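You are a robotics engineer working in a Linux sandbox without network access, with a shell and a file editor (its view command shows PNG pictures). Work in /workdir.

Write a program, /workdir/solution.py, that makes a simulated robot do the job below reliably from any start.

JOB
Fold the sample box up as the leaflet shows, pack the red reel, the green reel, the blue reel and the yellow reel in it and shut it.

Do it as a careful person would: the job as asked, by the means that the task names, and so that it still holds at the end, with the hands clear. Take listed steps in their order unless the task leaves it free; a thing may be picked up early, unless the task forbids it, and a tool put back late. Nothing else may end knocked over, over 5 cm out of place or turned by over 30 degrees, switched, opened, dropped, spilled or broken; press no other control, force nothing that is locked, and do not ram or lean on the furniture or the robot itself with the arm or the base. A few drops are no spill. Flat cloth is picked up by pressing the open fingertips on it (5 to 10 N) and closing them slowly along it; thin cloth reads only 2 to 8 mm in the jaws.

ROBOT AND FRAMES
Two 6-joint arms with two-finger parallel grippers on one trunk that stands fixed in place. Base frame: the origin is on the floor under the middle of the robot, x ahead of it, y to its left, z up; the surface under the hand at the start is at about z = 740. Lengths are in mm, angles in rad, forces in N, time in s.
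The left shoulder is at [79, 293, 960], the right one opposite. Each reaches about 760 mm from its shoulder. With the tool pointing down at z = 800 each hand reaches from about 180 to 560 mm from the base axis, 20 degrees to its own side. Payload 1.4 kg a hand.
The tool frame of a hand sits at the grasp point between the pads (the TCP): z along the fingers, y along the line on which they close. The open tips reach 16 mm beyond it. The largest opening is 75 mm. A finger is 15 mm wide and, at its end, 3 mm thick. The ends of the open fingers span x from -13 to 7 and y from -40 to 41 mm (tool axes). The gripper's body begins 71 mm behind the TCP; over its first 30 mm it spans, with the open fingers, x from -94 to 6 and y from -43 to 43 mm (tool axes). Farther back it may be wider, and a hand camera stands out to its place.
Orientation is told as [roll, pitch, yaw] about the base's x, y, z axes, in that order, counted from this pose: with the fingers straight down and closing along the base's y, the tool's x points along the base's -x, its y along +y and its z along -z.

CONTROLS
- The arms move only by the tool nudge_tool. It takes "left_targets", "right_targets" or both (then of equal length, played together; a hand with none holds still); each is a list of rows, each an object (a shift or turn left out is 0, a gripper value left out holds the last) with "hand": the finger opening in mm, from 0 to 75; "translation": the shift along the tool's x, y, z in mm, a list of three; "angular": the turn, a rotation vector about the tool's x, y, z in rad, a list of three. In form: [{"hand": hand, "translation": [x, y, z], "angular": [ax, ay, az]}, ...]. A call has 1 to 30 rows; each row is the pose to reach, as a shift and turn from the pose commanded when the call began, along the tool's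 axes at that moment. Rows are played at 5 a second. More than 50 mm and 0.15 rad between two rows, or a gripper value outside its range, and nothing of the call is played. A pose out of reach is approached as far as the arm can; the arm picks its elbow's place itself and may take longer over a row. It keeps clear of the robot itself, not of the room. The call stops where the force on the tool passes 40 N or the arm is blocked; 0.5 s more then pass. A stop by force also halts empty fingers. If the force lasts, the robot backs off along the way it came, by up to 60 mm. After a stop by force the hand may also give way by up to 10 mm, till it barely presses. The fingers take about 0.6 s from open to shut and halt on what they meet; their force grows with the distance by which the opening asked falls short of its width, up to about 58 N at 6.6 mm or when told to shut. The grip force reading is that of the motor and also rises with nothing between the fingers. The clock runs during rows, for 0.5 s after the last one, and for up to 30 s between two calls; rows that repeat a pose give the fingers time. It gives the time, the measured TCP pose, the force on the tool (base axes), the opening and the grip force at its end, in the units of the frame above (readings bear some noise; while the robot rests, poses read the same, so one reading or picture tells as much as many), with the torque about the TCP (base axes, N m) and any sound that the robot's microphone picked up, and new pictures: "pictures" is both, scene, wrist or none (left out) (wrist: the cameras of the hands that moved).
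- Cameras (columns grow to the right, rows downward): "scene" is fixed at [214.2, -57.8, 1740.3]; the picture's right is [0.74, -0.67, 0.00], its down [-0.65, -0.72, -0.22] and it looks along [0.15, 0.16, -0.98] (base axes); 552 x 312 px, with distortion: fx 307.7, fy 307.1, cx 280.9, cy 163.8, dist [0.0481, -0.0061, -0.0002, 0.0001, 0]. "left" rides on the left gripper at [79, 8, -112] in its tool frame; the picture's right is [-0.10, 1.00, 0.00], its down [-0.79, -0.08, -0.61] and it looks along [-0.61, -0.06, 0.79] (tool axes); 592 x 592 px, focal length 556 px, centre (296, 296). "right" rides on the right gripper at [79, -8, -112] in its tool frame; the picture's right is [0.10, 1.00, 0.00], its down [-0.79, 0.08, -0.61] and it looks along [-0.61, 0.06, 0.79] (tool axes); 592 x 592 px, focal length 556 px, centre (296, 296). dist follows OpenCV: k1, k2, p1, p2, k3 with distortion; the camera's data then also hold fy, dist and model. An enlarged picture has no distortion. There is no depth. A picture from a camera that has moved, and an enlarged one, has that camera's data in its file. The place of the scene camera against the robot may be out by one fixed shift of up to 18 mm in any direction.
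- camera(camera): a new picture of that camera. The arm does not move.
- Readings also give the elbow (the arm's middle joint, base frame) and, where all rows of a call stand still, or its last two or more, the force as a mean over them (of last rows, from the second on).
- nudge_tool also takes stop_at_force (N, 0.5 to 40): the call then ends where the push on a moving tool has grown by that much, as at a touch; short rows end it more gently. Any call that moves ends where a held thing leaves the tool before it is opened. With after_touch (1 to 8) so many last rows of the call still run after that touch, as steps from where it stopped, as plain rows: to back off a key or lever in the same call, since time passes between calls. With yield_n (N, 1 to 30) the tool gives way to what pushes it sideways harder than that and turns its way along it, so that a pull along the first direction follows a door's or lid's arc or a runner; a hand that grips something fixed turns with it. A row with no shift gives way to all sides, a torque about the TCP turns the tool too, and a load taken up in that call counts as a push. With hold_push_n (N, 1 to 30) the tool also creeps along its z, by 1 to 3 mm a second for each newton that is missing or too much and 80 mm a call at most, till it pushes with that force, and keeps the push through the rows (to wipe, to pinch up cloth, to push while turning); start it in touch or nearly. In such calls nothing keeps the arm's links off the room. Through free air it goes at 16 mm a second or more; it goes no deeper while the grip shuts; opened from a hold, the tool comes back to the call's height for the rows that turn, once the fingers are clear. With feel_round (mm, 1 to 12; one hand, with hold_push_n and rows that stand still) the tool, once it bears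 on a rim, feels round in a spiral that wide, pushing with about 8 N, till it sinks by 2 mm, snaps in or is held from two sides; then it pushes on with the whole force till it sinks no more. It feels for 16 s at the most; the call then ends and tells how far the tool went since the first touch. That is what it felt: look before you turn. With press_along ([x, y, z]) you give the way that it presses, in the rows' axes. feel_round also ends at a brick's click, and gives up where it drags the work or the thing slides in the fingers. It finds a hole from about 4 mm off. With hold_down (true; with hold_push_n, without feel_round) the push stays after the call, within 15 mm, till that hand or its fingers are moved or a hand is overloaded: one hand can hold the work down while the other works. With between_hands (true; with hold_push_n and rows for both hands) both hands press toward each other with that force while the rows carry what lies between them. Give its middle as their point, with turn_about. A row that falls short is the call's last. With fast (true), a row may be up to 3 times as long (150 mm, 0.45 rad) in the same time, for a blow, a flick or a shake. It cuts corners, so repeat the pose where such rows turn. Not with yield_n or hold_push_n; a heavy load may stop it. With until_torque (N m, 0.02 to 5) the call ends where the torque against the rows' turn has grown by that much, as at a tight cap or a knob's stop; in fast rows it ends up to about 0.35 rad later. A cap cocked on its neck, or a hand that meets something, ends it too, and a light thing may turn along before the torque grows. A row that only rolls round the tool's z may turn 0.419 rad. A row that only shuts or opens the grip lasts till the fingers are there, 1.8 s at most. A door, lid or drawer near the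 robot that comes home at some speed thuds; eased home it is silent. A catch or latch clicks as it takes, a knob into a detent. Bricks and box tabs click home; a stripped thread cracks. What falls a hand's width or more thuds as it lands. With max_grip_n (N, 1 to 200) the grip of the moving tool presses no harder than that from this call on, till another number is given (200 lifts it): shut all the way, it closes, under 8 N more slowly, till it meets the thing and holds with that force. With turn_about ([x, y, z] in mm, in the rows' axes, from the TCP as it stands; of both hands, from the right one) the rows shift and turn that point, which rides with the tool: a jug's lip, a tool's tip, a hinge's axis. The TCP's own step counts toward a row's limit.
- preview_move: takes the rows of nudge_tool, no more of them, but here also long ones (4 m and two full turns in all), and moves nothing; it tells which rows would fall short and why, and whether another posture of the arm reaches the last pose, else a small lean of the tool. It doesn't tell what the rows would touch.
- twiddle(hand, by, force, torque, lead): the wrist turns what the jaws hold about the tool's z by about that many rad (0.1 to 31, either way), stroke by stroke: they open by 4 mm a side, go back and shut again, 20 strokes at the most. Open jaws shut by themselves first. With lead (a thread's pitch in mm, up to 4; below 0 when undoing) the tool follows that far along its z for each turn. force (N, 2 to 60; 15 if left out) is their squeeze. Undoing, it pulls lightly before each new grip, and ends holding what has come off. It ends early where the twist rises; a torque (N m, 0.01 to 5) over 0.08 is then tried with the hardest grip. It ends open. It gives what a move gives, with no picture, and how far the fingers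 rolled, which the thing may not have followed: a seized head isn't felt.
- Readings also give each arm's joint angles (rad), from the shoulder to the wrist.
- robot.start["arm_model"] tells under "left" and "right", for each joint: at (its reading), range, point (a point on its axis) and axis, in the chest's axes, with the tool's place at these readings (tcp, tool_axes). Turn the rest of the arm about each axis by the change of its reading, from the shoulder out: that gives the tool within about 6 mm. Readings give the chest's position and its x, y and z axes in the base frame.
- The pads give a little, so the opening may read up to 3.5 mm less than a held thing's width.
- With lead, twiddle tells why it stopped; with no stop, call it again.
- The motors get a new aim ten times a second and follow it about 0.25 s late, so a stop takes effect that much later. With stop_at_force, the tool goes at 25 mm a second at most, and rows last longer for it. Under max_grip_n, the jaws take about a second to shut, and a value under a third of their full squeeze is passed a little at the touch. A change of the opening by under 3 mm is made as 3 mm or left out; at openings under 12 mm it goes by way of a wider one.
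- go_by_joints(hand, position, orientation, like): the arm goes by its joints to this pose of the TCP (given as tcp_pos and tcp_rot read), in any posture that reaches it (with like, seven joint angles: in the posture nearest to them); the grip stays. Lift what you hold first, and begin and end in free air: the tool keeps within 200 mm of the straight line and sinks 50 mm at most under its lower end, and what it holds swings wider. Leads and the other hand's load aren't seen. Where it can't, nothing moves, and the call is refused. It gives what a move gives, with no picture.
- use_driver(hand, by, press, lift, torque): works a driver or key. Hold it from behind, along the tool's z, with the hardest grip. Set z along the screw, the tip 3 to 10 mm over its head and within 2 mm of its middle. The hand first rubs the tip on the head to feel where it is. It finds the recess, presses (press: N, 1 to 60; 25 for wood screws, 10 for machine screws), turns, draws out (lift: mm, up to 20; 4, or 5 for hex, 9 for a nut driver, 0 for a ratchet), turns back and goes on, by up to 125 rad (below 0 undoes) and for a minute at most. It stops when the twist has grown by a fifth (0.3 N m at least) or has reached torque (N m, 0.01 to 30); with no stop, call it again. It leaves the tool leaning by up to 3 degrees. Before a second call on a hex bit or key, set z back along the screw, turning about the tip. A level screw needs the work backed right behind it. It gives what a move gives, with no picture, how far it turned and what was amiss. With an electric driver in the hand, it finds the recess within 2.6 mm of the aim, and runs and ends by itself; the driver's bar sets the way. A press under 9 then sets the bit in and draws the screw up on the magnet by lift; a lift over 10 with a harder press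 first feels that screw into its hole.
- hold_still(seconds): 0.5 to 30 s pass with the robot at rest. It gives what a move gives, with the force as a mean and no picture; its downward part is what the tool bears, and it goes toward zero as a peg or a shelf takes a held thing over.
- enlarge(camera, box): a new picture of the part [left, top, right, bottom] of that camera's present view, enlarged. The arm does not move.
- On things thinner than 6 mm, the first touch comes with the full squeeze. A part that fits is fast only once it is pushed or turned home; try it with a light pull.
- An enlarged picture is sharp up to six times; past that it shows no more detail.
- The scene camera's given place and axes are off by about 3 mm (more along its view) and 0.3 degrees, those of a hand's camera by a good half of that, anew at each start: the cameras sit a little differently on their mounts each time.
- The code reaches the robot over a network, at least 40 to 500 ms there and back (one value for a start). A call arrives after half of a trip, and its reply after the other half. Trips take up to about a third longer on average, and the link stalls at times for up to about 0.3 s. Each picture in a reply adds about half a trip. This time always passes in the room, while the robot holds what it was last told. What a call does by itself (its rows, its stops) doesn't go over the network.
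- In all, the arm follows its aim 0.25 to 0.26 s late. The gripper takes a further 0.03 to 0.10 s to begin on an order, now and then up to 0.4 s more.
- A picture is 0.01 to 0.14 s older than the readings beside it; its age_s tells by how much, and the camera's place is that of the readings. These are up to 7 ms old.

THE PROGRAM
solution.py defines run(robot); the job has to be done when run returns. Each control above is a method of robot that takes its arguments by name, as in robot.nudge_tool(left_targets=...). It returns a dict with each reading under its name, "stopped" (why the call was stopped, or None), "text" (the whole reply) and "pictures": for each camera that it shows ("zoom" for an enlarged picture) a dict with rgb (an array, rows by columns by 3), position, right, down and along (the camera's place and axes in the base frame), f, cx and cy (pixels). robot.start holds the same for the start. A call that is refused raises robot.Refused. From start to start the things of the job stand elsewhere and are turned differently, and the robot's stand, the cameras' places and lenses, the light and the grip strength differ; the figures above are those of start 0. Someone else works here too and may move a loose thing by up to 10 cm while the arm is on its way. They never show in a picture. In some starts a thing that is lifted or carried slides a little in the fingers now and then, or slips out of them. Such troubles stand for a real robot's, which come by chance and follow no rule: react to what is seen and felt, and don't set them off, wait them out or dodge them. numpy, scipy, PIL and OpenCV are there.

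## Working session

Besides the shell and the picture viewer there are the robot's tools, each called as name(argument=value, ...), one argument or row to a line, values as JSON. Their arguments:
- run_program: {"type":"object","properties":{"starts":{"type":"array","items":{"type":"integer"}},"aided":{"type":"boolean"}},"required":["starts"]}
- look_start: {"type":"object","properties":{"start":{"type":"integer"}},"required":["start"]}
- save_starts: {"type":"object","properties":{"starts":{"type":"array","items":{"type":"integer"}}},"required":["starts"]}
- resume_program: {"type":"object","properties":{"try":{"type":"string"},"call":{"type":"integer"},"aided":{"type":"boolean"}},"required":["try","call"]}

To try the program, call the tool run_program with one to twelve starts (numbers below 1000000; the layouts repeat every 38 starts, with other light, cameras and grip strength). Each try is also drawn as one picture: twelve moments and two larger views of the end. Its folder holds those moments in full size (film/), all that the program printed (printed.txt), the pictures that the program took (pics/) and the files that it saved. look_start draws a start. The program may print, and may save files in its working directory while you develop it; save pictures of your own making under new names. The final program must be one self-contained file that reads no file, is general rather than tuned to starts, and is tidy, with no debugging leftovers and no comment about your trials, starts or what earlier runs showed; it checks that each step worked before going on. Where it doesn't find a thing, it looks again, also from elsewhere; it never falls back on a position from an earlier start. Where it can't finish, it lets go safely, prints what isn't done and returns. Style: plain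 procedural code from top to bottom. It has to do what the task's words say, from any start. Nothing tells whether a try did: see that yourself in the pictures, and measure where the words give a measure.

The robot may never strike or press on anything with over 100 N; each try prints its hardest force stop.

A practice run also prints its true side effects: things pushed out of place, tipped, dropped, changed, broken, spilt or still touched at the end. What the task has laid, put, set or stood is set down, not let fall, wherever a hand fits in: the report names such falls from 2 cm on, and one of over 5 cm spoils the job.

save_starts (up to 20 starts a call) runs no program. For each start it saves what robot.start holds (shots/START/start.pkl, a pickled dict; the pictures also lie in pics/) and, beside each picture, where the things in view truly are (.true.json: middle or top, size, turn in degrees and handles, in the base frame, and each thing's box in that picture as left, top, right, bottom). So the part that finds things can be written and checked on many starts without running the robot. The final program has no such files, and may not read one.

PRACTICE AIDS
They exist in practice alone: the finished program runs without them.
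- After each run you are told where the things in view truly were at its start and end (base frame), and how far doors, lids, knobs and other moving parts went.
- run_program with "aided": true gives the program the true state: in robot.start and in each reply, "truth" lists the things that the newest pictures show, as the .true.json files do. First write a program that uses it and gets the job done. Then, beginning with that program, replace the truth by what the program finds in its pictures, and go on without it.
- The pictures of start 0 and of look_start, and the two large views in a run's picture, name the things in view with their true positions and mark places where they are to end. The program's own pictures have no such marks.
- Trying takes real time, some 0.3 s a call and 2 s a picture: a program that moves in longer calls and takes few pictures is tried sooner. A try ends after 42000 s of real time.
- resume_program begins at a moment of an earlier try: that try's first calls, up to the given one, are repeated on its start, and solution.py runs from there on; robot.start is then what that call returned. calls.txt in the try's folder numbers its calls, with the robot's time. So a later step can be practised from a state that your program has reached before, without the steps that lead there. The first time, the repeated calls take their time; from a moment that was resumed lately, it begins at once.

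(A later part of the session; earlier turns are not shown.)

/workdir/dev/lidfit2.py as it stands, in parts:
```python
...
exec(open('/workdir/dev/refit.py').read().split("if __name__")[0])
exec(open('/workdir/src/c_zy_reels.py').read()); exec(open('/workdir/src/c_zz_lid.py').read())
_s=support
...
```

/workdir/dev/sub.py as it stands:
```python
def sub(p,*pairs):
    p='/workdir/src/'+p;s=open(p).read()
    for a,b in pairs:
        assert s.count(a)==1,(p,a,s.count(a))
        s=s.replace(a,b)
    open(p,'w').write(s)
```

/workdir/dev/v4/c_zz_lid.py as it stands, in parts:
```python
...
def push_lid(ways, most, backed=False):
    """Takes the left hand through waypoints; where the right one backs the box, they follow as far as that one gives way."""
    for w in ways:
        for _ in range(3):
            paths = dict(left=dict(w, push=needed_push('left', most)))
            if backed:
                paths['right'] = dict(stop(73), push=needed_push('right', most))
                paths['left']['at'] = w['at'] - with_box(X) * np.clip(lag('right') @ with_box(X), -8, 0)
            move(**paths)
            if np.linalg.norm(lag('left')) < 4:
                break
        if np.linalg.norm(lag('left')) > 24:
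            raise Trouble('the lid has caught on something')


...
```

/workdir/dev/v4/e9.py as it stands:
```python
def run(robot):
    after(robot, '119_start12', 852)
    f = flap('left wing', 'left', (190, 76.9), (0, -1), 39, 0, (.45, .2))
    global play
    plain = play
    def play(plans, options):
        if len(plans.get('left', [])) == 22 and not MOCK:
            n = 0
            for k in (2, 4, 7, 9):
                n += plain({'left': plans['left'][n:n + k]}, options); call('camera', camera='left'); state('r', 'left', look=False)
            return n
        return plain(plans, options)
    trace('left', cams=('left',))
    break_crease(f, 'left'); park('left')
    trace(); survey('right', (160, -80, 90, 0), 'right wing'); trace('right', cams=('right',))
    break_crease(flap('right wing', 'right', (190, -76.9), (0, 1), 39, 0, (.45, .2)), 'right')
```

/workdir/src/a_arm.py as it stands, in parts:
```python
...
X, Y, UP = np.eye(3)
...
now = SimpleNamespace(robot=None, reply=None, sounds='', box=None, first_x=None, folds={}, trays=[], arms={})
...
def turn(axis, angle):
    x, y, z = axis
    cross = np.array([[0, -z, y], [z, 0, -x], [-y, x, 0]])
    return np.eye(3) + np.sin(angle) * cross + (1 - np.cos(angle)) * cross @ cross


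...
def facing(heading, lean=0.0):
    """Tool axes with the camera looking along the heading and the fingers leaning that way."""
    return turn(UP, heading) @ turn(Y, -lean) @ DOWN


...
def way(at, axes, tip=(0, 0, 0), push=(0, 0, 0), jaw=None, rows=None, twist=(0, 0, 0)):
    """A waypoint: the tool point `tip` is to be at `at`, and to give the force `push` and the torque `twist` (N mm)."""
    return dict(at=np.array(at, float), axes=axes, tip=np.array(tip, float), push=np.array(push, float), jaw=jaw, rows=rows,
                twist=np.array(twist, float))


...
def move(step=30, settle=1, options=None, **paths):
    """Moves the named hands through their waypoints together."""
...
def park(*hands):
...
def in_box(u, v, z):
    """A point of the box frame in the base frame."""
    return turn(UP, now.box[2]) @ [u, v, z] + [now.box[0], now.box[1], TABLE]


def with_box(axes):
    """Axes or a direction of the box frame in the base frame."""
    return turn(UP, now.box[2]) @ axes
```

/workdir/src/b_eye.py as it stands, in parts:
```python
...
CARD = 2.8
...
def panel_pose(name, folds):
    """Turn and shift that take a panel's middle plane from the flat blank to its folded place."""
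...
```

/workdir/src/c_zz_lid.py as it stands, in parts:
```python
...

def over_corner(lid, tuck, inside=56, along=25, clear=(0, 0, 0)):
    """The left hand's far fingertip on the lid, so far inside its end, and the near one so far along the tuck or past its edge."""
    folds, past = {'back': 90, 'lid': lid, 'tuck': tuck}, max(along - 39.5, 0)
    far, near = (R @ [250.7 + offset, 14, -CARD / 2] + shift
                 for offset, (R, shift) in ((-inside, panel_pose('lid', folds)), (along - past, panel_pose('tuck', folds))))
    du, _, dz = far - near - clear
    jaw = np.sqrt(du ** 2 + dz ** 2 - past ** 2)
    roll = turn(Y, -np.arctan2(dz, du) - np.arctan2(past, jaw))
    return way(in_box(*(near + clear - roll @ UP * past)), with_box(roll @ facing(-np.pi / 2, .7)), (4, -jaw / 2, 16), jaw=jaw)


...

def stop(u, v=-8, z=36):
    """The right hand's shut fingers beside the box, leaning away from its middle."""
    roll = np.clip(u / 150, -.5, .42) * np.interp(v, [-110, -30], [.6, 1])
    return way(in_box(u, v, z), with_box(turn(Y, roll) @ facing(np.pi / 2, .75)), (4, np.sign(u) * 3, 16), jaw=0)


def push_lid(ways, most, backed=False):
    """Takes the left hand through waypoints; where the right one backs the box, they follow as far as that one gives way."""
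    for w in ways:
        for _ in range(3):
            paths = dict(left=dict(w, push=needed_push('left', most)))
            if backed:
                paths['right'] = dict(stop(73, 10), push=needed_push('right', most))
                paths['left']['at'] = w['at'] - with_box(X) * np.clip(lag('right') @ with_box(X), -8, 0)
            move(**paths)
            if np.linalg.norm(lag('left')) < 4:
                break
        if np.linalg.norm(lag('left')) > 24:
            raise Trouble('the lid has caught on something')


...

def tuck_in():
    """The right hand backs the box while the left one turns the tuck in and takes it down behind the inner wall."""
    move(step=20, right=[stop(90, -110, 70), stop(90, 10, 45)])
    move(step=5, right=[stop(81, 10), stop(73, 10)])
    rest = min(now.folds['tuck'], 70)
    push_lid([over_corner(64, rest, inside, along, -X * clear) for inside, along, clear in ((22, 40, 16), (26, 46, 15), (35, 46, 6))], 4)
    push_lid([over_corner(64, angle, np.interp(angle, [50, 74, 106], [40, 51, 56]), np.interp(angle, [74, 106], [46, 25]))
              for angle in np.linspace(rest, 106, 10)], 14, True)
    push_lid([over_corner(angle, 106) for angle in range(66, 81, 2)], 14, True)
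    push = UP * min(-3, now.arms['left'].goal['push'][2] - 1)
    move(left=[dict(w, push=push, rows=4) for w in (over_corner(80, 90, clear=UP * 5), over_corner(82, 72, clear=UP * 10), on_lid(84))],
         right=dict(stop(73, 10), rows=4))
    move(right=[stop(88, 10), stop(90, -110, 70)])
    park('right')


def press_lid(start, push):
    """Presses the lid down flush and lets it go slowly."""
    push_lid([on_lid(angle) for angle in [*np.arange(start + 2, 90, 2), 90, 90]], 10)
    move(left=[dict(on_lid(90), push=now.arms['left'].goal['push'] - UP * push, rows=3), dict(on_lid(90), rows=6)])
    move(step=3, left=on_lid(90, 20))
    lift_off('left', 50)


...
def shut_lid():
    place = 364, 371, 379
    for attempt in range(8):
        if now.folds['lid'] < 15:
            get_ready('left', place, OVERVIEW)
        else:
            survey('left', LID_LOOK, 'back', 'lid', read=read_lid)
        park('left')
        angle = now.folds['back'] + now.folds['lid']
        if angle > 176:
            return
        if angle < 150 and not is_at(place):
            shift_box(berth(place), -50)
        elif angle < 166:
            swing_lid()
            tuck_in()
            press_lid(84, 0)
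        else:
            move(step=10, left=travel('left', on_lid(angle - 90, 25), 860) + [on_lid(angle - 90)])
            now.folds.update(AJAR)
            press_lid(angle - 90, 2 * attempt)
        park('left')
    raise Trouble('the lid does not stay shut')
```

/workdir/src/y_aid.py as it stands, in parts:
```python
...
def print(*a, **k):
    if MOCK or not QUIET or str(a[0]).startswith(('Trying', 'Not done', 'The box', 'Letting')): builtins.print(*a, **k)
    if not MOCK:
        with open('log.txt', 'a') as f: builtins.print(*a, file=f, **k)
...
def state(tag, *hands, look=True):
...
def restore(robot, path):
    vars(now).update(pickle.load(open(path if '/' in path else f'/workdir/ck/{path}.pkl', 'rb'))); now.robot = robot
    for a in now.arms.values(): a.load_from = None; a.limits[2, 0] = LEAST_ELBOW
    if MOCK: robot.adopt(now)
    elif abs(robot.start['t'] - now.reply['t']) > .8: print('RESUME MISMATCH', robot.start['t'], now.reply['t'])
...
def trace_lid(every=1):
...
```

```bash
cd /workdir; cat b.sh; cat src/c_steps.py
```

```text
#!/bin/bash
# usage: b.sh experiment [mock start]
cd /workdir; cat src/a_arm.py src/b_eye.py src/c_*.py src/d_job.py src/y_aid.py src/$1.py > solution.py
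MOCK=1 python3 dev/mock.py ${2:-18} 2>&1 | grep -v -e "^ *[~^]" -e "^  File" -e Traceback | tail -${3:-8}


# ---------------------------------------------------------------- holding and moving the box

TIP = (4, 0, 16)
OVERVIEW = (-5, 0, 135, 0)
TRAY = np.array([200, 160])
ROOM = 14                                                    # to be left round a tray


def on_panel(name, folds, at, fingers, spine, tip=(0, 0, 16), push=(0, 0, 0), jaw=None):
    """A waypoint told in the flat blank's axes and carried along by a folded panel.

    The fingers point along `fingers`, and their straight backs look as nearly as they can along `spine`.
    """
    R, shift = panel_pose(name, {**now.folds, **folds})
    z = np.array(fingers) / np.linalg.norm(fingers)
    y = np.cross(z, spine) / np.linalg.norm(np.cross(z, spine))
    return way(in_box(*(R @ at + shift)), with_box(R @ np.column_stack([np.cross(y, z), y, z])), tip, with_box(R @ push), jaw)


def landing(w, push):
    """Waypoints that touch down gently and then press."""
    return [raised(w, 6), dict(w, rows=3), dict(w, push=-UP * push)]


def hold_down(hand, u, v, push=14, jaw=40, lean=.5):
    """Presses the box on the table with two open fingertips, leaning away from the other hand."""
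    w = way(in_box(u, v, 2), with_box(facing(-1.4 * SIDE[hand], lean)), TIP, jaw=jaw)
    move(**{hand: travel(hand, raised(w, 58), 840)})
    move(step=12, **{hand: landing(w, push)})


def on_side(angle, u, h=14, jaw=0, lean=0):
    """The left hand's fingers on both faces of the left side wall, their tips h above its crease."""
    return on_panel('left side', {'left side': angle}, (u, 81.5 + h, 0), (np.sin(lean), -np.cos(lean), 0), -X, jaw=jaw)


def take_side(u, h=14, lean=0):
    angle = now.folds['left side']
    move(left=travel('left', on_side(angle, u, 75, 30, lean)))
    move(step=15, left=on_side(angle, u, h, 30, lean))
    if not 1 < grip('left', on_side(angle, u, h, 0, lean), 200) < 7:
        raise Trouble('the side wall is not between the fingers')


def let_side_go(u):
    angle = (now.folds['left side'] + 90) / 2
    move(left=[on_side(90, u), on_side(angle, u, 14, 30), on_side(angle, u, 75, 30)])


def shift_box(goal, u=-20):
    """Slides the box to a place by its left side wall, giving the trays a wide berth."""
    x, y, _ = now.box
    take_side(u)
    move(step=10, left=on_side(90, u))
    for now.box in np.array([(x, goal[1], 0) if abs(goal[1]) > abs(y) else (goal[0], y, 0), goal], float):
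        move(step=10, settle=2, left=on_side(90, u))
    let_side_go(u)


def slide_blank(hand, goal):
    """Slides and turns the blank under two fingertips that press on it near its middle."""
    def at(z):
        return way(in_box(74, SIDE[hand] * (60 if now.folds.get(hand + ' side', 0) > 5 else 105), z), with_box(facing(-SIDE[hand] * np.pi / 2, .25)), TIP, jaw=75)

    start, swing = at(2), goal[2] - now.box[2]
    move(**{hand: travel(hand, at(30), 830)})
    move(step=8, **{hand: landing(start, 16)})
    now.box = np.array(goal, float)
    end = dict(at(2), axes=turn(UP, np.clip(swing / 2, -.07, .07)) @ at(2)['axes'])      # the fingertips slip as they turn
    shift = end['at'] - start['at']
    drag = shift / max(np.linalg.norm(shift), 10) * 6 - UP * 16
    move(step=8, **{hand: [dict(start, push=drag), dict(end, push=drag, rows=12)]})
    work(hand, [end] * 2, most=22, down=16)
    move(**{hand: stay(hand, (0, 0, 0))})
    lift_off(hand)


def find_tray(hand):
    """The middle and the axes of the tray on a hand's side, told from the pair of reels that stands in it."""
    spots = search(hand, *[colour for colour in REELS if REELS[colour][1] == hand])
    park(hand)
    along = np.subtract(*spots) / np.linalg.norm(np.subtract(*spots))
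    return np.mean(spots, axis=0), np.array([along, [-along[1], along[0]]])


def leeway(boxes, place):
    """For each of some places of the box, how much room the trays would leave round it and round the finger that works there."""
    points = [(*spot, 0) for spot in place[3:]]
    for name, (_, crease, cuts) in PANELS.items():
        R, shift = panel_pose(name, now.folds)
        points += [point for point in flat_edges([crease, *cuts], 6)[0] * [1, 1, 0] @ R.T + shift if point[2] < 20]
    points = np.array([placed(np.array(points), box)[:, :2] for box in boxes])
    gaps = [(np.abs((points - middle) @ axes.T) - TRAY / 2).max(2).min(1) for middle, axes in now.trays]
    return np.min([np.full(len(boxes), ROOM), *gaps], axis=0)


def berth(place):
    """Where the box is to lie for a place: as near to the middle line as the trays allow."""
    nearest, best, farthest = place[:3]
    boxes = np.array([(x, y, 0.0) for x in (best - 18, best, best + 18) if nearest + 6 <= x <= farthest - 6 for y in range(-84, 85, 3)])
    return boxes[np.argmax(10 * leeway(boxes, place) - np.abs(boxes[:, 1]) - np.abs(boxes[:, 0] - best) / 2)]


def is_at(place):
    """Whether the box lies straight, clear of the trays and hardly farther out than its berth."""
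    (x, y, heading), goal = now.box, berth(place)
    room, best = leeway([now.box, goal], place)
    if not place[0] <= x <= place[2] or room < best - 7:
        return False
    if now.folds.get('left side', 0) < 60:
        return abs(y) < min(abs(goal[1]) + 30, 100) and abs(heading) < .12
    return max(abs(y), abs(y + 250 * heading)) < abs(goal[1]) + 14 and abs(heading) < .045


def get_ready(hand, place, look, *creases):
    """Surveys the box and brings it to a place unless it is there.

    A place is the nearest, the best and the farthest x, and any spots (u, v) that must be free for a finger.
    """
    for _ in range(6):
        near = abs(now.box[0] - place[1]) < 45 and abs(now.box[1]) < 110 and abs(now.box[2]) < .2
        views = survey(hand, look, *creases) if near else survey(hand, OVERVIEW)
        if is_at(place):
            if near:
                return views
        elif now.folds.get('left side', 0) < 60:
            slide_blank(hand, berth(place))
        else:
            park(*{hand} - {'left'})
            shift_box(berth(place))
            park(*{'left'} - {hand})
    raise Trouble('the box does not stay in its place')


MIDDLE = (325, 350, 378)


def lay_out():
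    """Finds the blank and the trays, slides the blank to the middle and calibrates the arms on it."""
    park(*HANDS)
    locate()
    now.first_x = now.first_x or now.box[0]
    calibrate(2)
    now.trays = [find_tray(hand) for hand in HANDS]
    hand = 'left' if now.box[2] > 0 else 'right'
    get_ready(hand, (*MIDDLE, *outside(side_flap('left'))), OVERVIEW)
    park(hand)
    calibrate(4)


# ---------------------------------------------------------------- side walls, wings and tuck

def flap(name, hand, hinge, inward, length, heading, leans, rolls=(-.15, -.48)):
    """A flap and how a hand gets at it: a point of its crease, the way in from there, and the leans to break and to fold it."""
    inward = np.array([*inward, 0.0])
    return SimpleNamespace(name=name, hand=hand, hinge=np.array([*hinge, CARD]), inward=inward, length=length, rolls=rolls,
                           axes=[facing(heading, lean) for lean in leans], sense=np.sign(facing(heading)[:, 1] @ inward))


def side_flap(hand):
    return flap(hand + ' side', hand, (22, 81.5 * SIDE[hand]), (0, -SIDE[hand]), 46.6, 0, (.2, .2))


def outside(f):
    """The corners of the room that a finger needs outside a flap's edge."""
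    return [(f.hinge - f.inward * (f.length + 17) + np.cross(UP, f.inward) * aside)[:2] for aside in (-14, 0, 14)]


def astride(f, finger, across, z, roll, gap, push=0, jaw=None, rows=None):
    """The open hand astride a crease, with its inner (1) or outer (-1) fingertip or their middle (0)
    so far inside the crease and over the card, rolled inwards."""
    return way(in_box(*(f.hinge + f.inward * across + UP * z)), with_box(turn(np.cross(UP, f.inward), roll) @ f.axes[0]),
               (4, finger * f.sense * (gap / 2 + 1.5), 16), push * (.18 * (jaw == 0) * with_box(f.inward) - UP), gap if jaw is None else jaw, rows)


def break_crease(f, hand):
    """One fingertip holds the blank down while the other takes the flap by its edge and lifts it."""
    out = -f.length - 8
    move(**{hand: travel(hand, astride(f, 0, -10, 70, 0, 74), 840)})
    move(options=dict(max_grip_n=19), **{hand: astride(f, -1, out, 10, -.05, 74)})
    move(step=6, **{hand: [astride(f, -1, out, -CARD - .5, -.05, 74), astride(f, -1, out, -CARD, -.05, 74, 3),
                           astride(f, 0, out + 38.5, -1.4, -.026, 74, 14)]})
    now.arms[hand].goal['jaw'] = 0
    push = 30 * bearable(hand, astride(f, 0, out + 42, -1.4, -.026, 74, 30, 0))
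    move(**{hand: astride(f, 0, out + 42, -1.4, -.026, 74, push, 0, 4)})
    inside, ways = opening(hand) + 1.5 - f.length, []
    for angle in np.radians([*range(0, 52, 3), 53, 53]):
        y, z = inside + f.length * np.cos(angle), f.length * np.sin(angle) - 1.4
        roll, gap = np.arctan2(z, y) + .01, np.hypot(y, z) - 1.5
        ways.append(astride(f, 1, inside, 0, roll, gap, push, 0, 1))
    move(**{hand: ways + [astride(f, 1, inside, 0, roll, gap, push, rows=1), astride(f, 1, inside, 0, roll, gap, rows=4)]})
    move(**{hand: [astride(f, 1, inside, 8, roll, 75), astride(f, 0, -10, 60, 0, 74)]})
    now.folds[f.name] = 22


def sweep(f, upto):
    """The outer finger's pad takes the raised flap by its edge and carries it over, then its tip presses it down."""
    hand, holder, start, gap = f.hand, OTHER[f.hand], now.folds[f.name], 32

    def pad(across, z, roll):
        axes = with_box(turn(np.cross(UP, f.inward), roll) @ f.axes[1])
        return way(in_box(*(f.hinge + f.inward * across + UP * (z - CARD / 2))), axes, (4, -f.sense * gap / 2, 16), jaw=gap)

    def on_arc(degrees):
        a, roll = np.radians(degrees), np.interp(degrees, [70, 135], f.rolls)
        out, normal = np.array([-np.cos(a), np.sin(a)]), np.array([np.sin(a), np.cos(a)])
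        depth = np.interp(degrees, [50, 85], [min(f.length * np.sin(np.radians(start)) - 4, 12), 11])
        along = out if a > np.pi / 2 + roll else np.array([np.sin(roll), np.cos(roll)])
        return pad(*(out * f.length - normal * CARD / 2 - along * depth), roll)

    first, inward = on_arc(start), with_box(f.inward)
    clear = dict(first, at=first['at'] - inward * 9)
    move(step=12, **{hand: [raised(clear, 40), clear, first, dict(first, push=inward * 3)]})
    work(hand, [on_arc(a) for a in np.arange(start + 3, 70, 6)], holder, 8, least=inward * 4)
    work(hand, [on_arc(a) for a in np.r_[np.arange(max(start + 3, 72), upto, 6), upto, upto]], holder, 8)
    ease_off(hand, [on_arc(a) for a in np.arange(upto, 55, -8)] + [pad(-f.length * .6, f.length + 25, f.rolls[0])], holder)
    now.folds[f.name] = .59 * upto - 6


def raise_flap(f, place, look, hold, uptos, least):
    """Breaks a flap's crease and folds it so far over that it springs back to no less than an angle."""
    hand, other = f.hand, OTHER[f.hand]
    for _ in range(9):
        get_ready(hand, (*place, *outside(f)), look, f.name)
        if now.folds[f.name] >= least:
            return park(hand)
        if now.folds[f.name] >= 13:
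            move(**{hand: travel(hand, astride(f, 0, -10, 70, 0, 74), 840)})
            hold_down(other, *hold)
            sweep(f, uptos[int(now.folds[f.name] > 40)])
            lift_off(other)
            park(other)
        elif in_reach(hand, astride(f, 1, 68 - f.length, 0, .55, 63), .3):
            break_crease(f, hand)
        else:
            park(hand)
            break_crease(f, other)
            park(other)
    raise Trouble(f'the {f.name} does not stay up')


def raise_side(hand):
    s = SIDE[hand]
    raise_flap(side_flap(hand), MIDDLE, (-20, 55 * s, 135, 0), (12, -42 * s), (160, 166), 82)


def raise_tuck():
    f = flap('tuck', 'left', (250.7, 40), (-1, 0), 39.5, -np.pi / 2, (.3, .65), (-.1, -.1))
    raise_flap(f, (228, 255, 262), (225, 50, 110, -np.pi / 2), (140, -50, 14, 40, .7), (105, 115), 48)


def raise_wing(hand):
    s = SIDE[hand]
    f = flap(hand + ' wing', hand, (190, 76.9 * s), (0, -s), 39, 0, (.45, .2))
    raise_flap(f, (230, 260, 285), (160, 80 * s, 90, 0), (175, -38 * s), (170, 178), 87)


# ---------------------------------------------------------------- the ears

def ear(hand, end):
    """The name of an ear; end is -1 in front and 1 behind."""
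    return f"{hand} {'front' if end < 0 else 'back'} ear"


def break_ear(hand, end):
    """Pinches an ear and turns it about its crease."""
    s, name = SIDE[hand], ear(hand, end)
    upto, radius = (66, 46) if end < 0 else (60, 41)

    def at(angle, jaw, h=26):
        return on_panel(name, {name: angle}, (end * (68.2 + radius), s * (81.5 + h), 0), (0, -s, 0), -X, jaw=jaw)

    first = now.folds[name]
    while upto > 45 and not in_reach(hand, at(upto, 0)):
        upto -= 2
    move(**{hand: travel(hand, at(first, 36, 75))})
    move(step=15, **{hand: at(first, 36)})
    grip(hand, at(first, 0), 16)
    move(**{hand: [at(a, 0) for a in np.linspace(first, upto, int((upto - first) / 6))]})
    rest = upto * .53
    move(**{hand: [at(a, 0) for a in np.linspace(upto, rest + 15, 6)] + [at(rest + 5, 30), at(rest, 30, 80)]})
    now.folds[name] = upto * .47


def squeeze_ear(hand, end):
    """One finger backs the side wall while the other sweeps the ear round towards it."""
    s, name, radius = SIDE[hand], ear(hand, end), 38
    edge, farthest = (7, 30) if end > 0 else (-19, 20)

    def at(angle, force=0, h=26, clear=0):
        a = np.radians(angle)
        inner = np.sin(a) * min(radius, farthest / max(np.cos(a), .1)) - np.interp(angle, [50, 90, 120], [10, 0, -1.5])
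        gap = max(inner + 2 + clear, 15 if angle < 90 else 0)
        beyond = min(radius * np.cos(a), farthest) + 1.5 * np.sin(a)
        point = end * (68.2 + beyond), s * (81.5 + h), inner + np.interp(angle, [90, 130], [0, 4])
        push = force * np.array([-end * np.sin(a) ** .5, 0, max(0, np.cos(a))])
        return on_panel(hand + ' side', {}, point, (0, -s, 0), -X, (edge, -s * gap / 2, 16), push, gap)

    start = now.folds[name] - 18
    move(**{hand: travel(hand, at(start, 0, 75, 10))})
    move(step=15, **{hand: [at(start, 0, 26, 10)] + [at(a, 1.3, 26, np.interp(a, [110, 135], [10, 0])) for a in np.linspace(start, 165, 20)]})
    grip(hand, at(175), 12)
    move(**{hand: [at(a) for a in np.linspace(168, 78, 24)] + [at(75, 0, 80, 6)]})
    now.folds[name] = 94


def fold_ears(hand):
    s, other = SIDE[hand], OTHER[hand]
    for attempt in range(4):
        get_ready(hand, MIDDLE, (-45, 55 * s, 160, 0), hand + ' side', ear(hand, -1), ear(hand, 1))
        ends = [end for end in (-1, 1) if now.folds[ear(hand, end)] < 80]
        if not ends or attempt == 3:
            break
        park(hand)
        hold_down(other, -5, -42 * s, 12)
        for end in ends:
            if now.folds[ear(hand, end)] < 18:
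                break_ear(hand, end)
            squeeze_ear(hand, end)
        lift_off(other)
        park(other)
    park(hand)
    if ends:
        raise Trouble(f'the {ear(hand, ends[0])} does not stay in')
```

```bash
cd /workdir; cp src/c_zz_lid.py /tmp/c_zz_lid_edge.py; cp src/c_zz_lid.py dev/c_zz_lid_edge.txt
python3 - <<'E'
import re
p='src/c_zz_lid.py'; s=open(p).read()
a=s.index('def over_corner'); b=s.index('def stop(')
s=s[:a]+'''def on_tuck(lid, tuck, hover=0):
    """The left hand's near fingertip on the tuck, and the far one so far above the lid."""
    R, shift = panel_pose('tuck', {'back': 90, 'lid': lid, 'tuck': tuck})
    roll = np.arcsin((28 * np.sin(np.radians(tuck)) + hover) / 62) - np.radians(90 - lid)
    return way(in_box(*(R @ [250.7 + 28, 30, -CARD / 2] + shift)), with_box(turn(Y, -roll) @ facing(-np.pi / 2, .65)), (4, -31, 16), jaw=62)


def on_lid(lid, up=0, roll=.12):
    """The left hand's far fingertip on the lid, with the near one clear of the front wall."""
    R, shift = panel_pose('lid', {'back': 90, 'lid': lid})
    axes = with_box(turn(Y, roll) @ facing(-np.pi / 2, .65))
    return way(in_box(*(R @ [250.7 - 62, 30, -CARD / 2] + shift + UP * up)), axes, (4, 36, 16), jaw=72)


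'''+s[b:]
s=s.replace("dict(stop(73, 10), push","dict(stop(73), push")
a=s.index('def tuck_in'); b=s.index('def press_lid')
s=s[:a]+'''def tuck_in():
    """The right hand backs the box while the left one turns the tuck in and takes it down behind the inner wall."""
    move(step=20, right=[stop(90, -110, 70), stop(90, z=45)])
    move(step=5, right=[stop(81), stop(73)])
    rest = min(now.folds['tuck'], 70)
    move(step=5, left=dict(on_tuck(64, rest - 25), push=now.arms['left'].goal['push']))
    push_lid([on_tuck(64, rest - 25), on_tuck(64, rest - 10), on_tuck(64, rest + 4, 3)], 4)
    push_lid([on_tuck(64, angle, 12) for angle in np.linspace(rest + 12, 112, 8)], 14, True)
    push_lid([on_tuck(angle, 112, 12) for angle in range(66, 79, 2)], 14, True)
    move(left=dict(on_tuck(78, 112), push=now.arms['left'].goal['push'], rows=3))
    move(left=dict(on_lid(80), push=-3 * UP, rows=8), right=dict(stop(73), rows=8))
    move(right=[stop(88), stop(90, -110, 70)])
    park('right')


'''+s[b:]
s=s.replace("press_lid(84, 0)","press_lid(80, 0)")
open(p,'w').write(s)
E
cat > src/e1.py <<'E'
QUIET = True
def run(robot):
    restore(robot, '/workdir/runs/136_start10/ck748.pkl')
    trace_lid()
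    try: tuck_in(); state('in', 'left'); press_lid(80, 0); park('left')
    except Trouble as t: print(t)
    state('end')
E
GAP=25 ./b.sh e1 10 20; cat dev/mock.py | head -70
```

```text
   ARMS 2 9 [[328.0, 45.0, 860.0], [457.0, -6.0, 803.0]] ([(3, -84, 65, -62), (3, -84, 65, -62)], [424.0, 25.0, 933.0])
   ARMS 3 10 [[332.0, 44.0, 863.0], [457.0, -6.0, 803.0]] ([(3, -84, 65, -62), (3, -84, 65, -62)], [427.0, 25.0, 937.0])
   ARMS 4 19 [[328.0, 43.0, 861.0], [457.0, -6.0, 803.0]] ([(3, -84, 65, -62), (3, -84, 65, -62)], [414.0, 23.0, 945.0])
   ARMS 5 24 [[329.0, 43.0, 859.0], [457.0, -6.0, 803.0]] ([(3, -84, 65, -62), (3, -84, 65, -62)], [409.0, 23.0, 949.0])
   ARMS 21 24 [[344.0, 44.0, 813.0], [457.0, -6.0, 803.0]] ([(3, -84, 65, -62), (3, -84, 65, -62)], [398.0, 25.0, 920.0])
   ARMS 22 20 [[334.0, 50.0, 816.0], [457.0, -6.0, 803.0]] ([(3, -84, 65, -62), (3, -84, 65, -62)], [413.0, 29.0, 907.0])
mock ok 35 calls
import sys,pickle,json,runpy,numpy as np,os
sys.path.insert(0,'/workdir/dev')
exec(open('/workdir/dev/kin.py').read())
from links import *
HAND=np.load('/workdir/ck/hand.npy')
def near(B,k):
    (a,ra),(b,rb)=B;d=np.linalg.norm(a[k][:,None]-b[k],axis=2)-ra[:,None]-rb;i,j=np.unravel_index(d.argmin(),d.shape);H=np.r_[HAND,HAND[HAND[:,1]==1]]
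    return [(int(H[n,0]),*H[n,2:5].round().astype(int).tolist()) for n in(i,j)],a[k][i].round().tolist()
class Refused(Exception):pass
class Mock:
    Refused=Refused
    def __init__(s,n):
        s.start=pickle.load(open(f'/workdir/shots/{n}/start.pkl','rb'));s.r=dict(s.start);s.m={h:make_model(s.start,h) for h in('left','right')}
        s.truth=json.load(open(f'/workdir/shots/{n}/pics/000_scene.true.json'))['things'];s.start['truth']=s.truth;s.n=0
        s.pose={h:(np.array(s.r[h+'_tcp_pos']),rpy(s.r[h+'_tcp_rot'])) for h in s.m}
        s.q={h:ik(s.m[h],*s.pose[h],np.array(s.r[h+'_joint angles'])[JOINTS])[0] for h in s.m}
    def out(s,pics=()):
        s.n+=1;r=dict(s.r,truth=s.truth,stopped=None,text='',pictures={k:s.start['pictures'].get(k,s.start['pictures']['scene']) for k in pics})
        for h in s.m:
            q=np.zeros(7);q[JOINTS]=s.q[h];r[h+'_joint angles']=q.tolist();r[h+'_tcp_pos']=s.pose[h][0].tolist();r[h+'_tcp_rot']=to_rpy(s.pose[h][1]).tolist()
        s.r=r;return r
    def nudge_tool(s,**a):
        hs=[h for h in s.m if h+'_targets' in a];T={h:[(s.q[h],*s.pose[h],s.r[h+'_opening'])] if h not in hs else [] for h in s.m}
        for h in hs:
            rows=a[h+'_targets'];assert 1<=len(rows)<=30;p0,R=s.pose[h];last=s.pose[h];bad=set();gap=99;where=[]
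            for w in rows:
                p=p0+R@w.get('translation',[0,0,0]);Rn=R@Rot.from_rotvec(w.get('angular',[0,0,0])).as_matrix()
                assert np.linalg.norm(p-last[0])<=50 and np.linalg.norm(rotvec(last[1].T@Rn))<=.15,'long row';last=p,Rn
                s.q[h],e,mg=ik(s.m[h],p,Rn,s.q[h])
                if e>1 or mg.min()<0:bad.add(f'limit j{mg.argmin()}' if mg.min()<0 else 'reach')
                o=w.get('hand',s.r[h+'_opening']);assert 0<=w.get('hand',0)<=75;o=69 if o==0 and s.r[h+'_opening']>=66 and p[2]<765 else max(o,2.5);s.r[h+'_opening']=o
                T[h].append((s.q[h],p,Rn,o));c=o/2+3.5;V=np.array([[7,c,16],[-8,c,16],[7,c+23,-60],[-80,c+23,-60],[-94,max(c+23,43),-75],[7,72,-100],[86,45,-108],[100,20,-125],[7,20,-100]])
                V=np.r_[V,V*[1,-1,1]]@Rn.T+p;t=np.linspace(0,1,12)[:,None,None];n=len(V)//2
                P=np.concatenate([(V[[i,i+n]]*t+V[[j,j+n]]*(1-t)).reshape(-1,3) for i,j in[(0,2),(1,3),(3,4),(2,5),(6,7),(6,8)]])
                z=P[(P[:,2]>775)&(P[:,2]<856),0]
                if len(z) and z.min()<166:gap,where=min((gap,where),(z.min()-164,p.round().tolist()));bad.add('platform')
            if bad:print('   MOCK',s.n,h,bad,round(gap),where or p.round())
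            s.pose[h]=last
        B=[]
        for h,t in T.items():
            t=t*(len(rows)//len(t));fs=[link_frames(s.m[h]['pt'],s.m[h]['ax'],s.m[h]['at'],*r[:3]) for r in t]
            B.append(balls(HAND,(np.array([[f[0] for f in g] for g in fs]),np.array([[f[1] for f in g] for g in fs])),np.array([r[3] for r in t]),h))
        g=gaps(*B)
        if g.min()<float(os.environ.get('GAP',10)):print('   ARMS',s.n,round(g.min()),[T[h][min(g.argmin(),len(T[h])-1)][1].round().tolist() for h in T],near(B,g.argmin()))
        k=a.get('pictures');return s.out({'wrist':hs,'both':hs+['scene'],'scene':['scene']}.get(k,()))
    def go_by_joints(s,hand,position,orientation,like=None):
        s.pose[hand]=np.array(position),rpy(orientation);s.q[hand]=ik(s.m[hand],*s.pose[hand],s.q[hand],200)[0];return s.out()
    def adopt(s,now):
        s.r=dict(now.reply);s.truth=now.truth
        for h,a in now.arms.items():
            s.pose[h]=a.sent;s.q[h]=a.aim.copy();s.m[h]=dict(at=a.zero,lim=a.limits,pt=a.points,ax=a.axes,p=a.tcp,R=a.tool)
    def camera(s,camera):return s.out([camera])
    def enlarge(s,camera,box):return s.out(['zoom'])
    def hold_still(s,seconds):return s.out()
    def preview_move(s,**a):return s.out()
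os.makedirs('/tmp/mock',exist_ok=True);os.chdir('/tmp/mock')
g=runpy.run_path('/workdir/solution.py');G=g['run'].__globals__
for k in():
    if k in G:G[k]=lambda *a,**k:None
m=Mock(int(sys.argv[1]));g['run'](m);print('mock ok',m.n,'calls')
```

```bash
cd /workdir; python3 - <<'E'
import sys; sys.path.insert(0,'dev')
from sub import sub
sub('src/c_zz_lid.py',("np.clip(u / 150, -.5, .42)","np.clip(u / 130, -.5, .55)"),("rest - 25), push=","rest - 20), push="),("[on_tuck(64, rest - 25), on_tuck(64, rest - 10), on_tuck(64, rest + 4, 3)]","[on_tuck(64, rest - 20), on_tuck(64, rest - 8), on_tuck(64, rest + 4, 3)]"))
E
GAP=25 ./b.sh e1 10 20; cat src/e9.py; cat src/e8.py
```

```text
   ARMS 2 9 [[328.0, 45.0, 860.0], [457.0, -6.0, 803.0]] ([(3, -84, 65, -62), (3, -84, 65, -62)], [424.0, 25.0, 933.0])
   ARMS 3 10 [[332.0, 44.0, 863.0], [457.0, -6.0, 803.0]] ([(3, -84, 65, -62), (3, -84, 65, -62)], [427.0, 25.0, 937.0])
   ARMS 4 19 [[328.0, 43.0, 861.0], [457.0, -6.0, 803.0]] ([(3, -84, 65, -62), (3, -84, 65, -62)], [414.0, 23.0, 945.0])
   ARMS 5 24 [[329.0, 43.0, 859.0], [457.0, -6.0, 803.0]] ([(3, -84, 65, -62), (3, -84, 65, -62)], [409.0, 23.0, 949.0])
   ARMS 21 24 [[344.0, 44.0, 813.0], [457.0, -6.0, 803.0]] ([(3, -84, 65, -62), (3, -84, 65, -62)], [398.0, 25.0, 920.0])
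   ARMS 22 20 [[334.0, 50.0, 816.0], [457.0, -6.0, 803.0]] ([(3, -84, 65, -62), (3, -84, 65, -62)], [413.0, 29.0, 907.0])
mock ok 35 calls
def run(robot):
    set_up(robot); park(*HANDS); now.first_x = 400
    def tryit(tag, f, hold, upto, look):
        hand, other = f.hand, OTHER[f.hand]; print('*', tag, end=' ')
        keep = now.box.copy(); folds = dict(now.folds)
        try:
            survey(hand, look, f.name)
            if in_reach(hand, astride(f, 1, 68 - f.length, 0, .55, 63), .3): break_crease(f, hand)
            else: print('(other)', end=''); park(hand); break_crease(f, other); park(other)
            move(**{hand: travel(hand, astride(f, 0, -10, 70, 0, 74), 840)}); hold_down(other, *hold); sweep(f, upto); lift_off(other); park(other); park(hand); print()
        except Trouble as t: print(t); let_go()
        now.folds = folds
    for y in -100, -70, 70, 100:
        for x, h in (325, .12), (378, -.12), (378, .12), (325, -.12):
            now.box = np.array([x, y, h]); now.folds = {}
            tryit(f'side {x} {y} {h}', side_flap('right'), (12, 42), 160, (-20, -55, 135, 0))
    now.folds = dict(LOCKED)
    for y in -90, -60, 60, 90:
        for x in 230, 285:
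            now.box = np.array([x, y, 0.])
            tryit(f'wing {x} {y}', flap('right wing', 'right', (190, -76.9), (0, 1), 39, 0, (.45, .2)), (175, 38), 170, (160, -80, 90, 0))
        for x in 228, 262:
            now.box = np.array([x, y, 0.])
            tryit(f'tuck {x} {y}', flap('tuck', 'left', (250.7, 40), (-1, 0), 39.5, -np.pi / 2, (.65, .65), (-.1, -.1)), (150, -50, 14, 40, .7), 105, (225, 50, 110, -np.pi / 2))
def run(robot):
    set_up(robot)
    print(now.arms['right'].limits.round(2))
    for y in (-120,-180,-240,-300,-368,-420,-470):
        out=[]
        for x in (200,220,235,250,270,300,400,570):
            spot=np.array([x,y],float)
            try:
                h=heading_for('right',spot,0); out.append(f"{x}:{h*57.3:.0f}/{min(platform_gap(at_reel(spot,h,*o)) for o in ((0,0),(22,0),(0,75),(90,0))):.0f}")
            except Trouble as t: out.append(f'{x}:-')
        print(y,*out)Traceback (most recent call last):
  File "<stdin>", line 3, in <module>
  File "/workdir/dev/sub.py", line 2, in sub
    p='/workdir/src/'+p;s=open(p).read()
                          ~~~~^^^
FileNotFoundError: [Errno 2] No such file or directory: '/workdir/src/src/c_zz_lid.py'
```

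```bash
cd /workdir; python3 - <<'E'
import sys; sys.path.insert(0,'dev')
from sub import sub
sub('c_zz_lid.py',("np.clip(u / 150, -.5, .42)","np.clip(u / 130, -.5, .55)"),("rest - 25), push=","rest - 20), push="),("[on_tuck(64, rest - 25), on_tuck(64, rest - 10), on_tuck(64, rest + 4, 3)]","[on_tuck(64, rest - 20), on_tuck(64, rest - 8), on_tuck(64, rest + 4, 3)]"))
E
GAP=25 ./b.sh e1 10 20
```

```text
   ARMS 2 22 [[327.0, 45.0, 859.0], [459.0, -6.0, 800.0]] ([(3, -84, 65, -62), (3, -84, 65, -62)], [421.0, 25.0, 934.0])
   ARMS 3 21 [[331.0, 44.0, 861.0], [459.0, -6.0, 800.0]] ([(3, -84, 65, -62), (3, -84, 65, -62)], [424.0, 25.0, 938.0])
mock ok 35 calls
```

resume_program(
  try="136_start10",
  call=748,
  aided=true,
)

```text
start 10: the program ran to its end; ended at 1935 s after 72 calls; force stops 0; side effects: none; picture: runs/137_start10/film.png
truly, at the start (base frame, mm): sample box middle [304.0, -37.0, 741.0], turned -108.0 degrees; reel middle [270.0, 273.0, 754.0], turned 176.0 degrees; sample box inside top [306.0, -37.0, 743.0], turned -108.0 degrees; reel middle [263.0, 183.0, 754.0], turned 176.0 degrees; reel middle [388.0, -281.0, 754.0], turned -134.0 degrees; reel middle [453.0, -343.0, 754.0], turned -134.0 degrees; sample box left side middle [337.0, 64.0, 741.0], turned to -0.0 degrees (shut 90.0, open 0.0); sample box left front ear middle [244.0, 94.0, 741.0], turned to -0.0 degrees (shut 90.0, open 0.0); sample box left back ear middle [427.0, 34.0, 741.0], turned to 0.0 degrees (shut 90.0, open 0.0); first sample tray middle [266.0, 228.0, 746.0], turned 176.0 degrees; sample box front wall middle [213.0, -7.0, 741.0], turned to -0.0 degrees (shut 90.0, open 0.0); sample box wall top middle [187.0, 1.0, 741.0], turned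 to -0.0 degrees (shut 90.0, open 0.0); sample box back wall middle [395.0, -67.0, 741.0], turned to -0.0 degrees (shut 90.0, open 0.0); sample box right side middle [271.0, -137.0, 741.0], turned to -0.0 degrees (shut 90.0, open 0.0); sample box right back ear middle [362.0, -167.0, 741.0], turned to 0.0 degrees (shut 90.0, open 0.0); sample box inner wall middle [161.0, 10.0, 741.0], turned to 0.0 degrees (shut 90.0, open 0.0)
truly, at the end (base frame, mm): sample box middle [338.0, 25.0, 741.0], turned -108.0 degrees; reel middle [386.0, 45.0, 753.0], turned -126.0 degrees; sample box inside top [339.0, 24.0, 743.0], turned -108.0 degrees; reel middle [330.0, 60.0, 753.0], turned -132.0 degrees; reel middle [364.0, -21.0, 753.0], turned -154.0 degrees; reel middle [312.0, -5.0, 753.0], turned -143.0 degrees; first sample tray middle [266.0, 228.0, 746.0], turned 176.0 degrees; second sample tray middle [421.0, -312.0, 746.0], turned -134.0 degrees; sample box right lid wing middle [381.0, -69.0, 843.0], turned to 91.0 degrees (shut 90.0, open 0.0); sample box left side middle [363.0, 102.0, 766.0], turned to 89.9 degrees (shut 90.0, open 0.0); sample box wall top middle [272.0, 46.0, 790.0], turned to 87.1 degrees (shut 90.0, open 0.0); sample box left lid wing middle [427.0, 77.0, 843.0], turned to 90.5 degrees (shut 90.0, open 0.0); sample box right side middle [313.0, -53.0, 766.0], turned to 89.0 degrees (shut 90.0, open 0.0); sample box front wall middle [269.0, 47.0, 766.0], turned to 89.4 degrees (shut 90.0, open 0.0); sample box inner wall middle [276.0, 45.0, 766.0], turned to 92.1 degrees (shut 90.0, open 0.0); sample box lid flap middle [392.0, 8.0, 918.0], turned to 49.0 degrees (shut 90.0, open 0.0)
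truly, parts that move: sample box left side turns from 90 (shut) to 0 (open) degrees: -0 at the start, -0 to 89.9 on the way, 89.9 at the end; sample box left front ear turns from 90 (shut) to 0 (open) degrees: -0 at the start, -0 to -0 on the way, -0 at the end; sample box left back ear turns from 90 (shut) to 0 (open) degrees: 0 at the start, 0 to 92.4 on the way, 91.6 at the end; sample box front wall turns from 90 (shut) to 0 (open) degrees: -0 at the start, -0 to 89.4 on the way, 89.4 at the end; sample box wall top turns from 90 (shut) to 0 (open) degrees: -0 at the start, -0 to 87.1 on the way, 87.1 at the end; sample box back wall turns from 90 (shut) to 0 (open) degrees: -0 at the start, -0 to 90.6 on the way, 50.6 at the end; sample box right side turns from 90 (shut) to 0 (open) degrees: -0 at the start, -0 to 89 on the way, 89 at the end; sample box right back ear turns from 90 (shut) to 0 (open) degrees: 0 at the start, 0 to 92.4 on the way, 90.3 at the end
```

```bash
cd /workdir; cut -c1-200 runs/137_start10/log.txt
```

```text
2 [ 1. -0. -1.] 0.0 [86, 68, 62] #756 l e[-3,1,-1] F[3,-2,0] o62.4 g0 r e[-4,-3,-8] F[10,1,-3] o0.8 g0 | 368,3,741 y1 t0 
0 [ 1. -0. -1.] 0.0 [85, 71, 64] #758 l e[2,-2,2] F[3,-1,0] o62.4 g0 r e[-1,-1,-2] F[1,-1,-2] o0.8 g0 | 368,3,741 y1 t0 
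1 [ 1. -0. -1.] 1.0 [85, 74, 64] #760 l e[-1,0,1] F[2,-1,0] o62.4 g0 r e[2,1,3] F[-3,-1,-2] o0.8 g0 | 368,3,741 y1 t0 
2 [0. 1. 2.] -0.0 [86, 79, 54] #764 l e[0,2,-5] F[0,0,-1] o62.4 g0 r e[0,1,2] F[7,1,0] o0.8 g0 | 369,3,741 y1 t0 
3 [-0.  2.  4.] -0.0 [86, 79, 54] #766 l e[-1,1,-2] F[2,0,0] o62.4 g0 r e[0,0,1] F[6,1,-1] o0.8 g0 | 369,3,741 y1 t0 
4 [-0.  2.  4.] -0.0 [86, 78, 54] #768 l e[-1,-2,2] F[-6,1,1] o62.4 g1 r e[-1,1,-1] F[6,1,-2] o0.4 g0 | 371,3,741 y0 t0 
5 [1. 1. 1.] 0.0 [86, 79, 54] #771 l e[-2,-1,2] F[-4,1,1] o62.4 g1 r e[1,2,2] F[11,2,-2] o0.8 g0 | 372,4,741 y0 t0 
6 [ 2.  1. -0.] 0.0 [86, 80, 54] #774 l e[-3,0,0] F[-6,3,1] o62.4 g1 r e[3,1,-2] F[-5,-2,-1] o0.4 g0 | 376,6,741 y-2 t0 
7 [ 3.  0. -1.] -1.0 [86, 80, 54] #778 l e[-4,1,-2] F[-7,2,2] o62.4 g1 r e[5,-2,5] F[-13,-4,0] o0.4 g0 | 381,16,741 y-14 t0 
0 [ 4. -1. -1.] -3.0 [86, 82, 54] #782 l e[-2,3,-2] F[-1,0,1] o62.8 g1 r e[5,-1,1] F[10,2,1] o0.4 g0 | 382,16,741 y-14 t0 
1 [ 4. -1. -1.] -4.0 [86, 83, 54] #785 l e[-2,-1,0] F[0,0,2] o62.8 g2 r e[5,-1,0] F[3,0,1] o0.4 g0 | 382,16,741 y-14 t0 
2 [ 4. -1. -1.] -4.0 [87, 86, 53] #787 l e[-3,1,-2] F[-1,-1,0] o62.8 g2 r e[6,-1,0] F[9,0,0] o0.4 g0 | 382,16,741 y-14 t0 
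3 [ 5. -1. -2.] -5.0 [87, 87, 47] #789 l e[-4,-1,0] F[-2,0,0] o62.8 g2 r e[5,-2,-1] F[-7,-4,0] o0.0 g0 | 382,16,741 y-14 t0 
4 [ 7. -2. -4.] -6.0 [87, 88, 37] #793 l e[-5,-3,0] F[-9,1,4] o62.8 g3 r e[6,-2,1] F[-1,-3,0] o0.0 g0 | 382,16,741 y-15 t0 
5 [ 1. -1. -3.] -1.0 [90, 85, 42] #797 l e[11,-2,4] F[4,-1,0] o62.0 g0 r e[-8,5,0] F[-4,0,1] o0.8 g0 | 347,24,741 y-18 t0 
6 [-1. -0. -3.] 0.0 [90, 86, 33] #801 l e[7,-6,7] F[-2,2,6] o62.0 g0 r e[1,1,2] F[2,1,1] o0.8 g0 | 347,24,741 y-18 t0 
in #806 l e[-6,8,-9] F[-3,0,1] o72.2 g0 | 338,25,741 y-18 t0 back=88 lid=84 tuck=43
5 [0. 0. 0.] 0.0 [87, 86, 43] #815 l e[0,-1,1] F[1,0,3] o72.2 g0 r e[0,0,0] F[3,0,1] o74.9 g0 | 338,25,741 y-18 t0 
end #820 | 338,25,741 y-18 t0 back=51 lid=52 tuck=49
```

View /workdir/runs/137_start10/film.png

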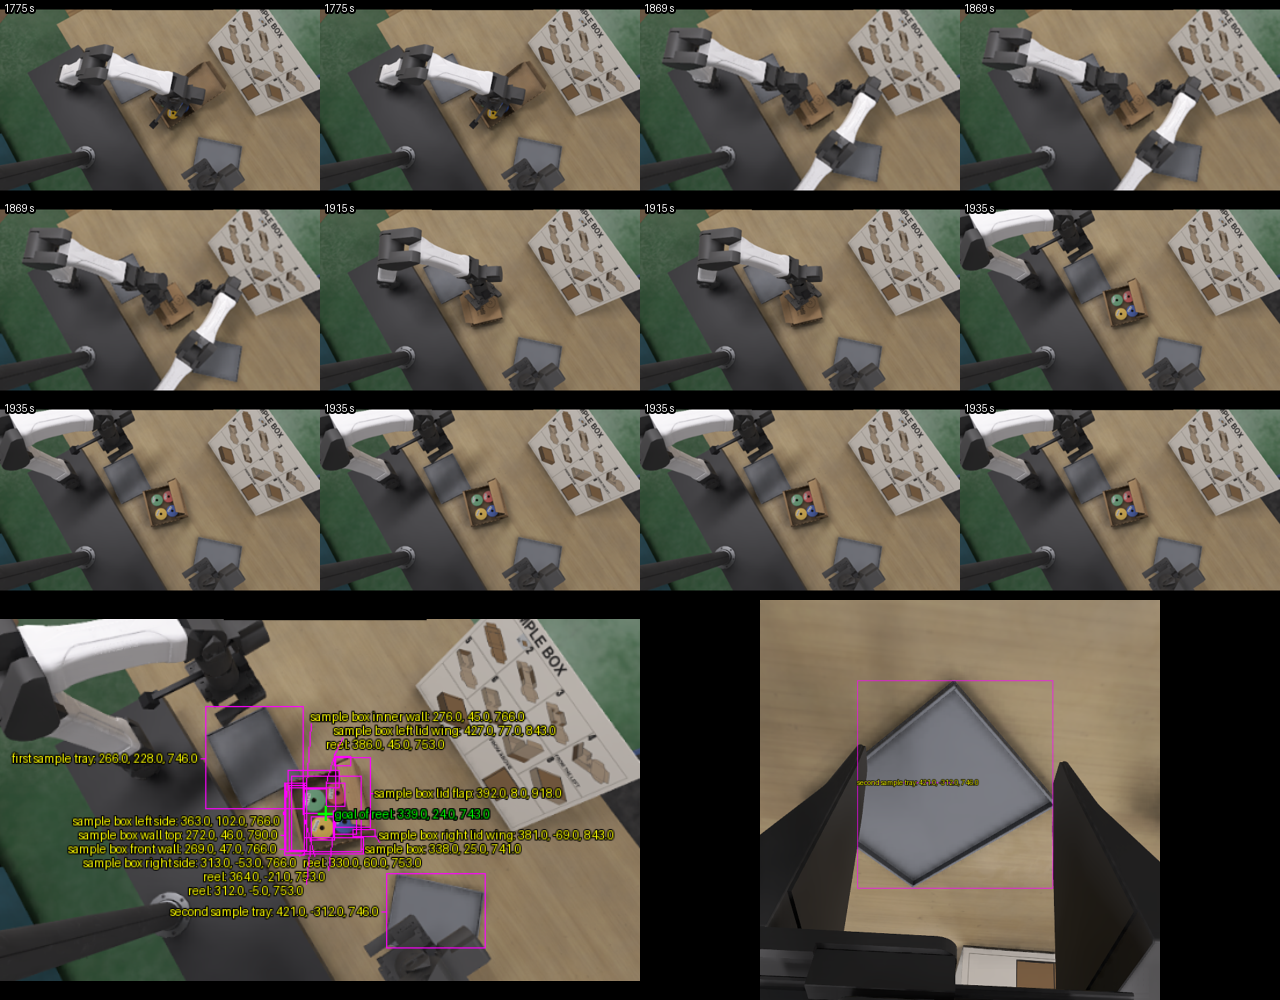

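```bash
cd /workdir; for r in runs/1[1-3]*_start*; do [ -f $r/log.txt ] && grep -q "tuck=" $r/log.txt && echo "$(basename $r): $(grep 'see #' $r/log.txt | grep -o 'tuck=[0-9-]*([0-9a-z-]*)' | tr '\n' ' ')"; done | grep tuck | cut -c1-150
```

```text
113_start4: tuck=1(0) tuck=22(22) tuck=57(57) 
119_start12: tuck=0(0) tuck=8(4) tuck=21(19) tuck=22(20) tuck=56(57) 
119_start8: tuck=0(0) tuck=22(21) tuck=54(54) 
123_start1: tuck=0(0) tuck=24(22) tuck=56(56) 
123_start12: tuck=0(0) tuck=19(18) tuck=53(54) 
123_start14: tuck=0(0) tuck=22(22) tuck=56(56) 
123_start16: tuck=0(0) tuck=22(20) tuck=56(57) 
123_start2: tuck=0(-0) tuck=23(23) tuck=56(56) 
123_start4: tuck=0(0) tuck=24(22) tuck=55(55) 
127_start12: tuck=0(0) tuck=13(11) tuck=18(15) tuck=86(85) 
128_start12: tuck=0(0) tuck=18(17) tuck=27(26) tuck=52(52) 
134_start0: tuck=0(0) tuck=21(21) tuck=56(56) 
134_start2: tuck=0(-0) tuck=22(21) tuck=56(56) 
134_start3: tuck=1(0) tuck=23(22) tuck=55(55) 
134_start4: tuck=0(0) tuck=22(22) tuck=56(56) 
134_start5: tuck=1(0) tuck=20(19) tuck=55(56) 
134_start7: tuck=1(0) tuck=23(21) tuck=54(54) 
135_start10: tuck=0(-0) tuck=18(18) tuck=54(54) 
135_start11: tuck=0(0) tuck=19(18) tuck=54(54) 
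135_start13: tuck=0(0) tuck=21(19) tuck=54(54) 
135_start15: tuck=0(0) tuck=20(19) tuck=55(55) 
135_start6: tuck=0(0) tuck=18(16) tuck=56(56) 
135_start9: tuck=0(0) tuck=21(18) tuck=55(55) 
```

```bash
cd /workdir; ls runs/123_start16 | grep -v -e '^view' -e '^survey' -e '^ck' | head; ls /tmp/*.py dev/*.txt 2>/dev/null | head -30; grep -l "def over_corner" -r runs/12* --include=*.py 2>/dev/null | head; cat runs/123_start16/log.txt | tail -12 | cut -c1-200
```

```text
calls.txt
film
film.png
log.txt
pics
printed.txt
solution.py
/tmp/a.py
/tmp/c_z_front_ok.py
/tmp/c_zz_lid_edge.py
/tmp/e.py
/tmp/lid0.py
/tmp/loc.py
/tmp/p.py
/tmp/r.py
/tmp/t.py
/tmp/tl.py
/tmp/tv.py
dev/c_zz_lid_edge.txt
runs/120_start12/solution.py
runs/121_start12/solution.py
runs/122_start12/solution.py
runs/123_start1/solution.py
runs/123_start12/solution.py
runs/123_start14/solution.py
runs/123_start16/solution.py
runs/123_start2/solution.py
runs/123_start4/solution.py
runs/124_start2/solution.py
   TEXT 845 ['stops so far: 1']
   TEXT 846 ['stops so far: 1']
   TEXT 847 ['stops so far: 1']
   TEXT 848 ['stops so far: 1']
   TEXT 849 ['stops so far: 1']
   TEXT 850 ['stops so far: 1']
   TEXT 852 ['stops so far: 1']
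   TEXT 854 ['stops so far: 1']
   TEXT 856 ['stops so far: 1']
  see #857 l 378,-4,-1 err 6.8,-3.7,1.2 back=87(87) lid=91(92) 2
   TEXT 858 ['stops so far: 1']
The box is folded, packed and shut.
```

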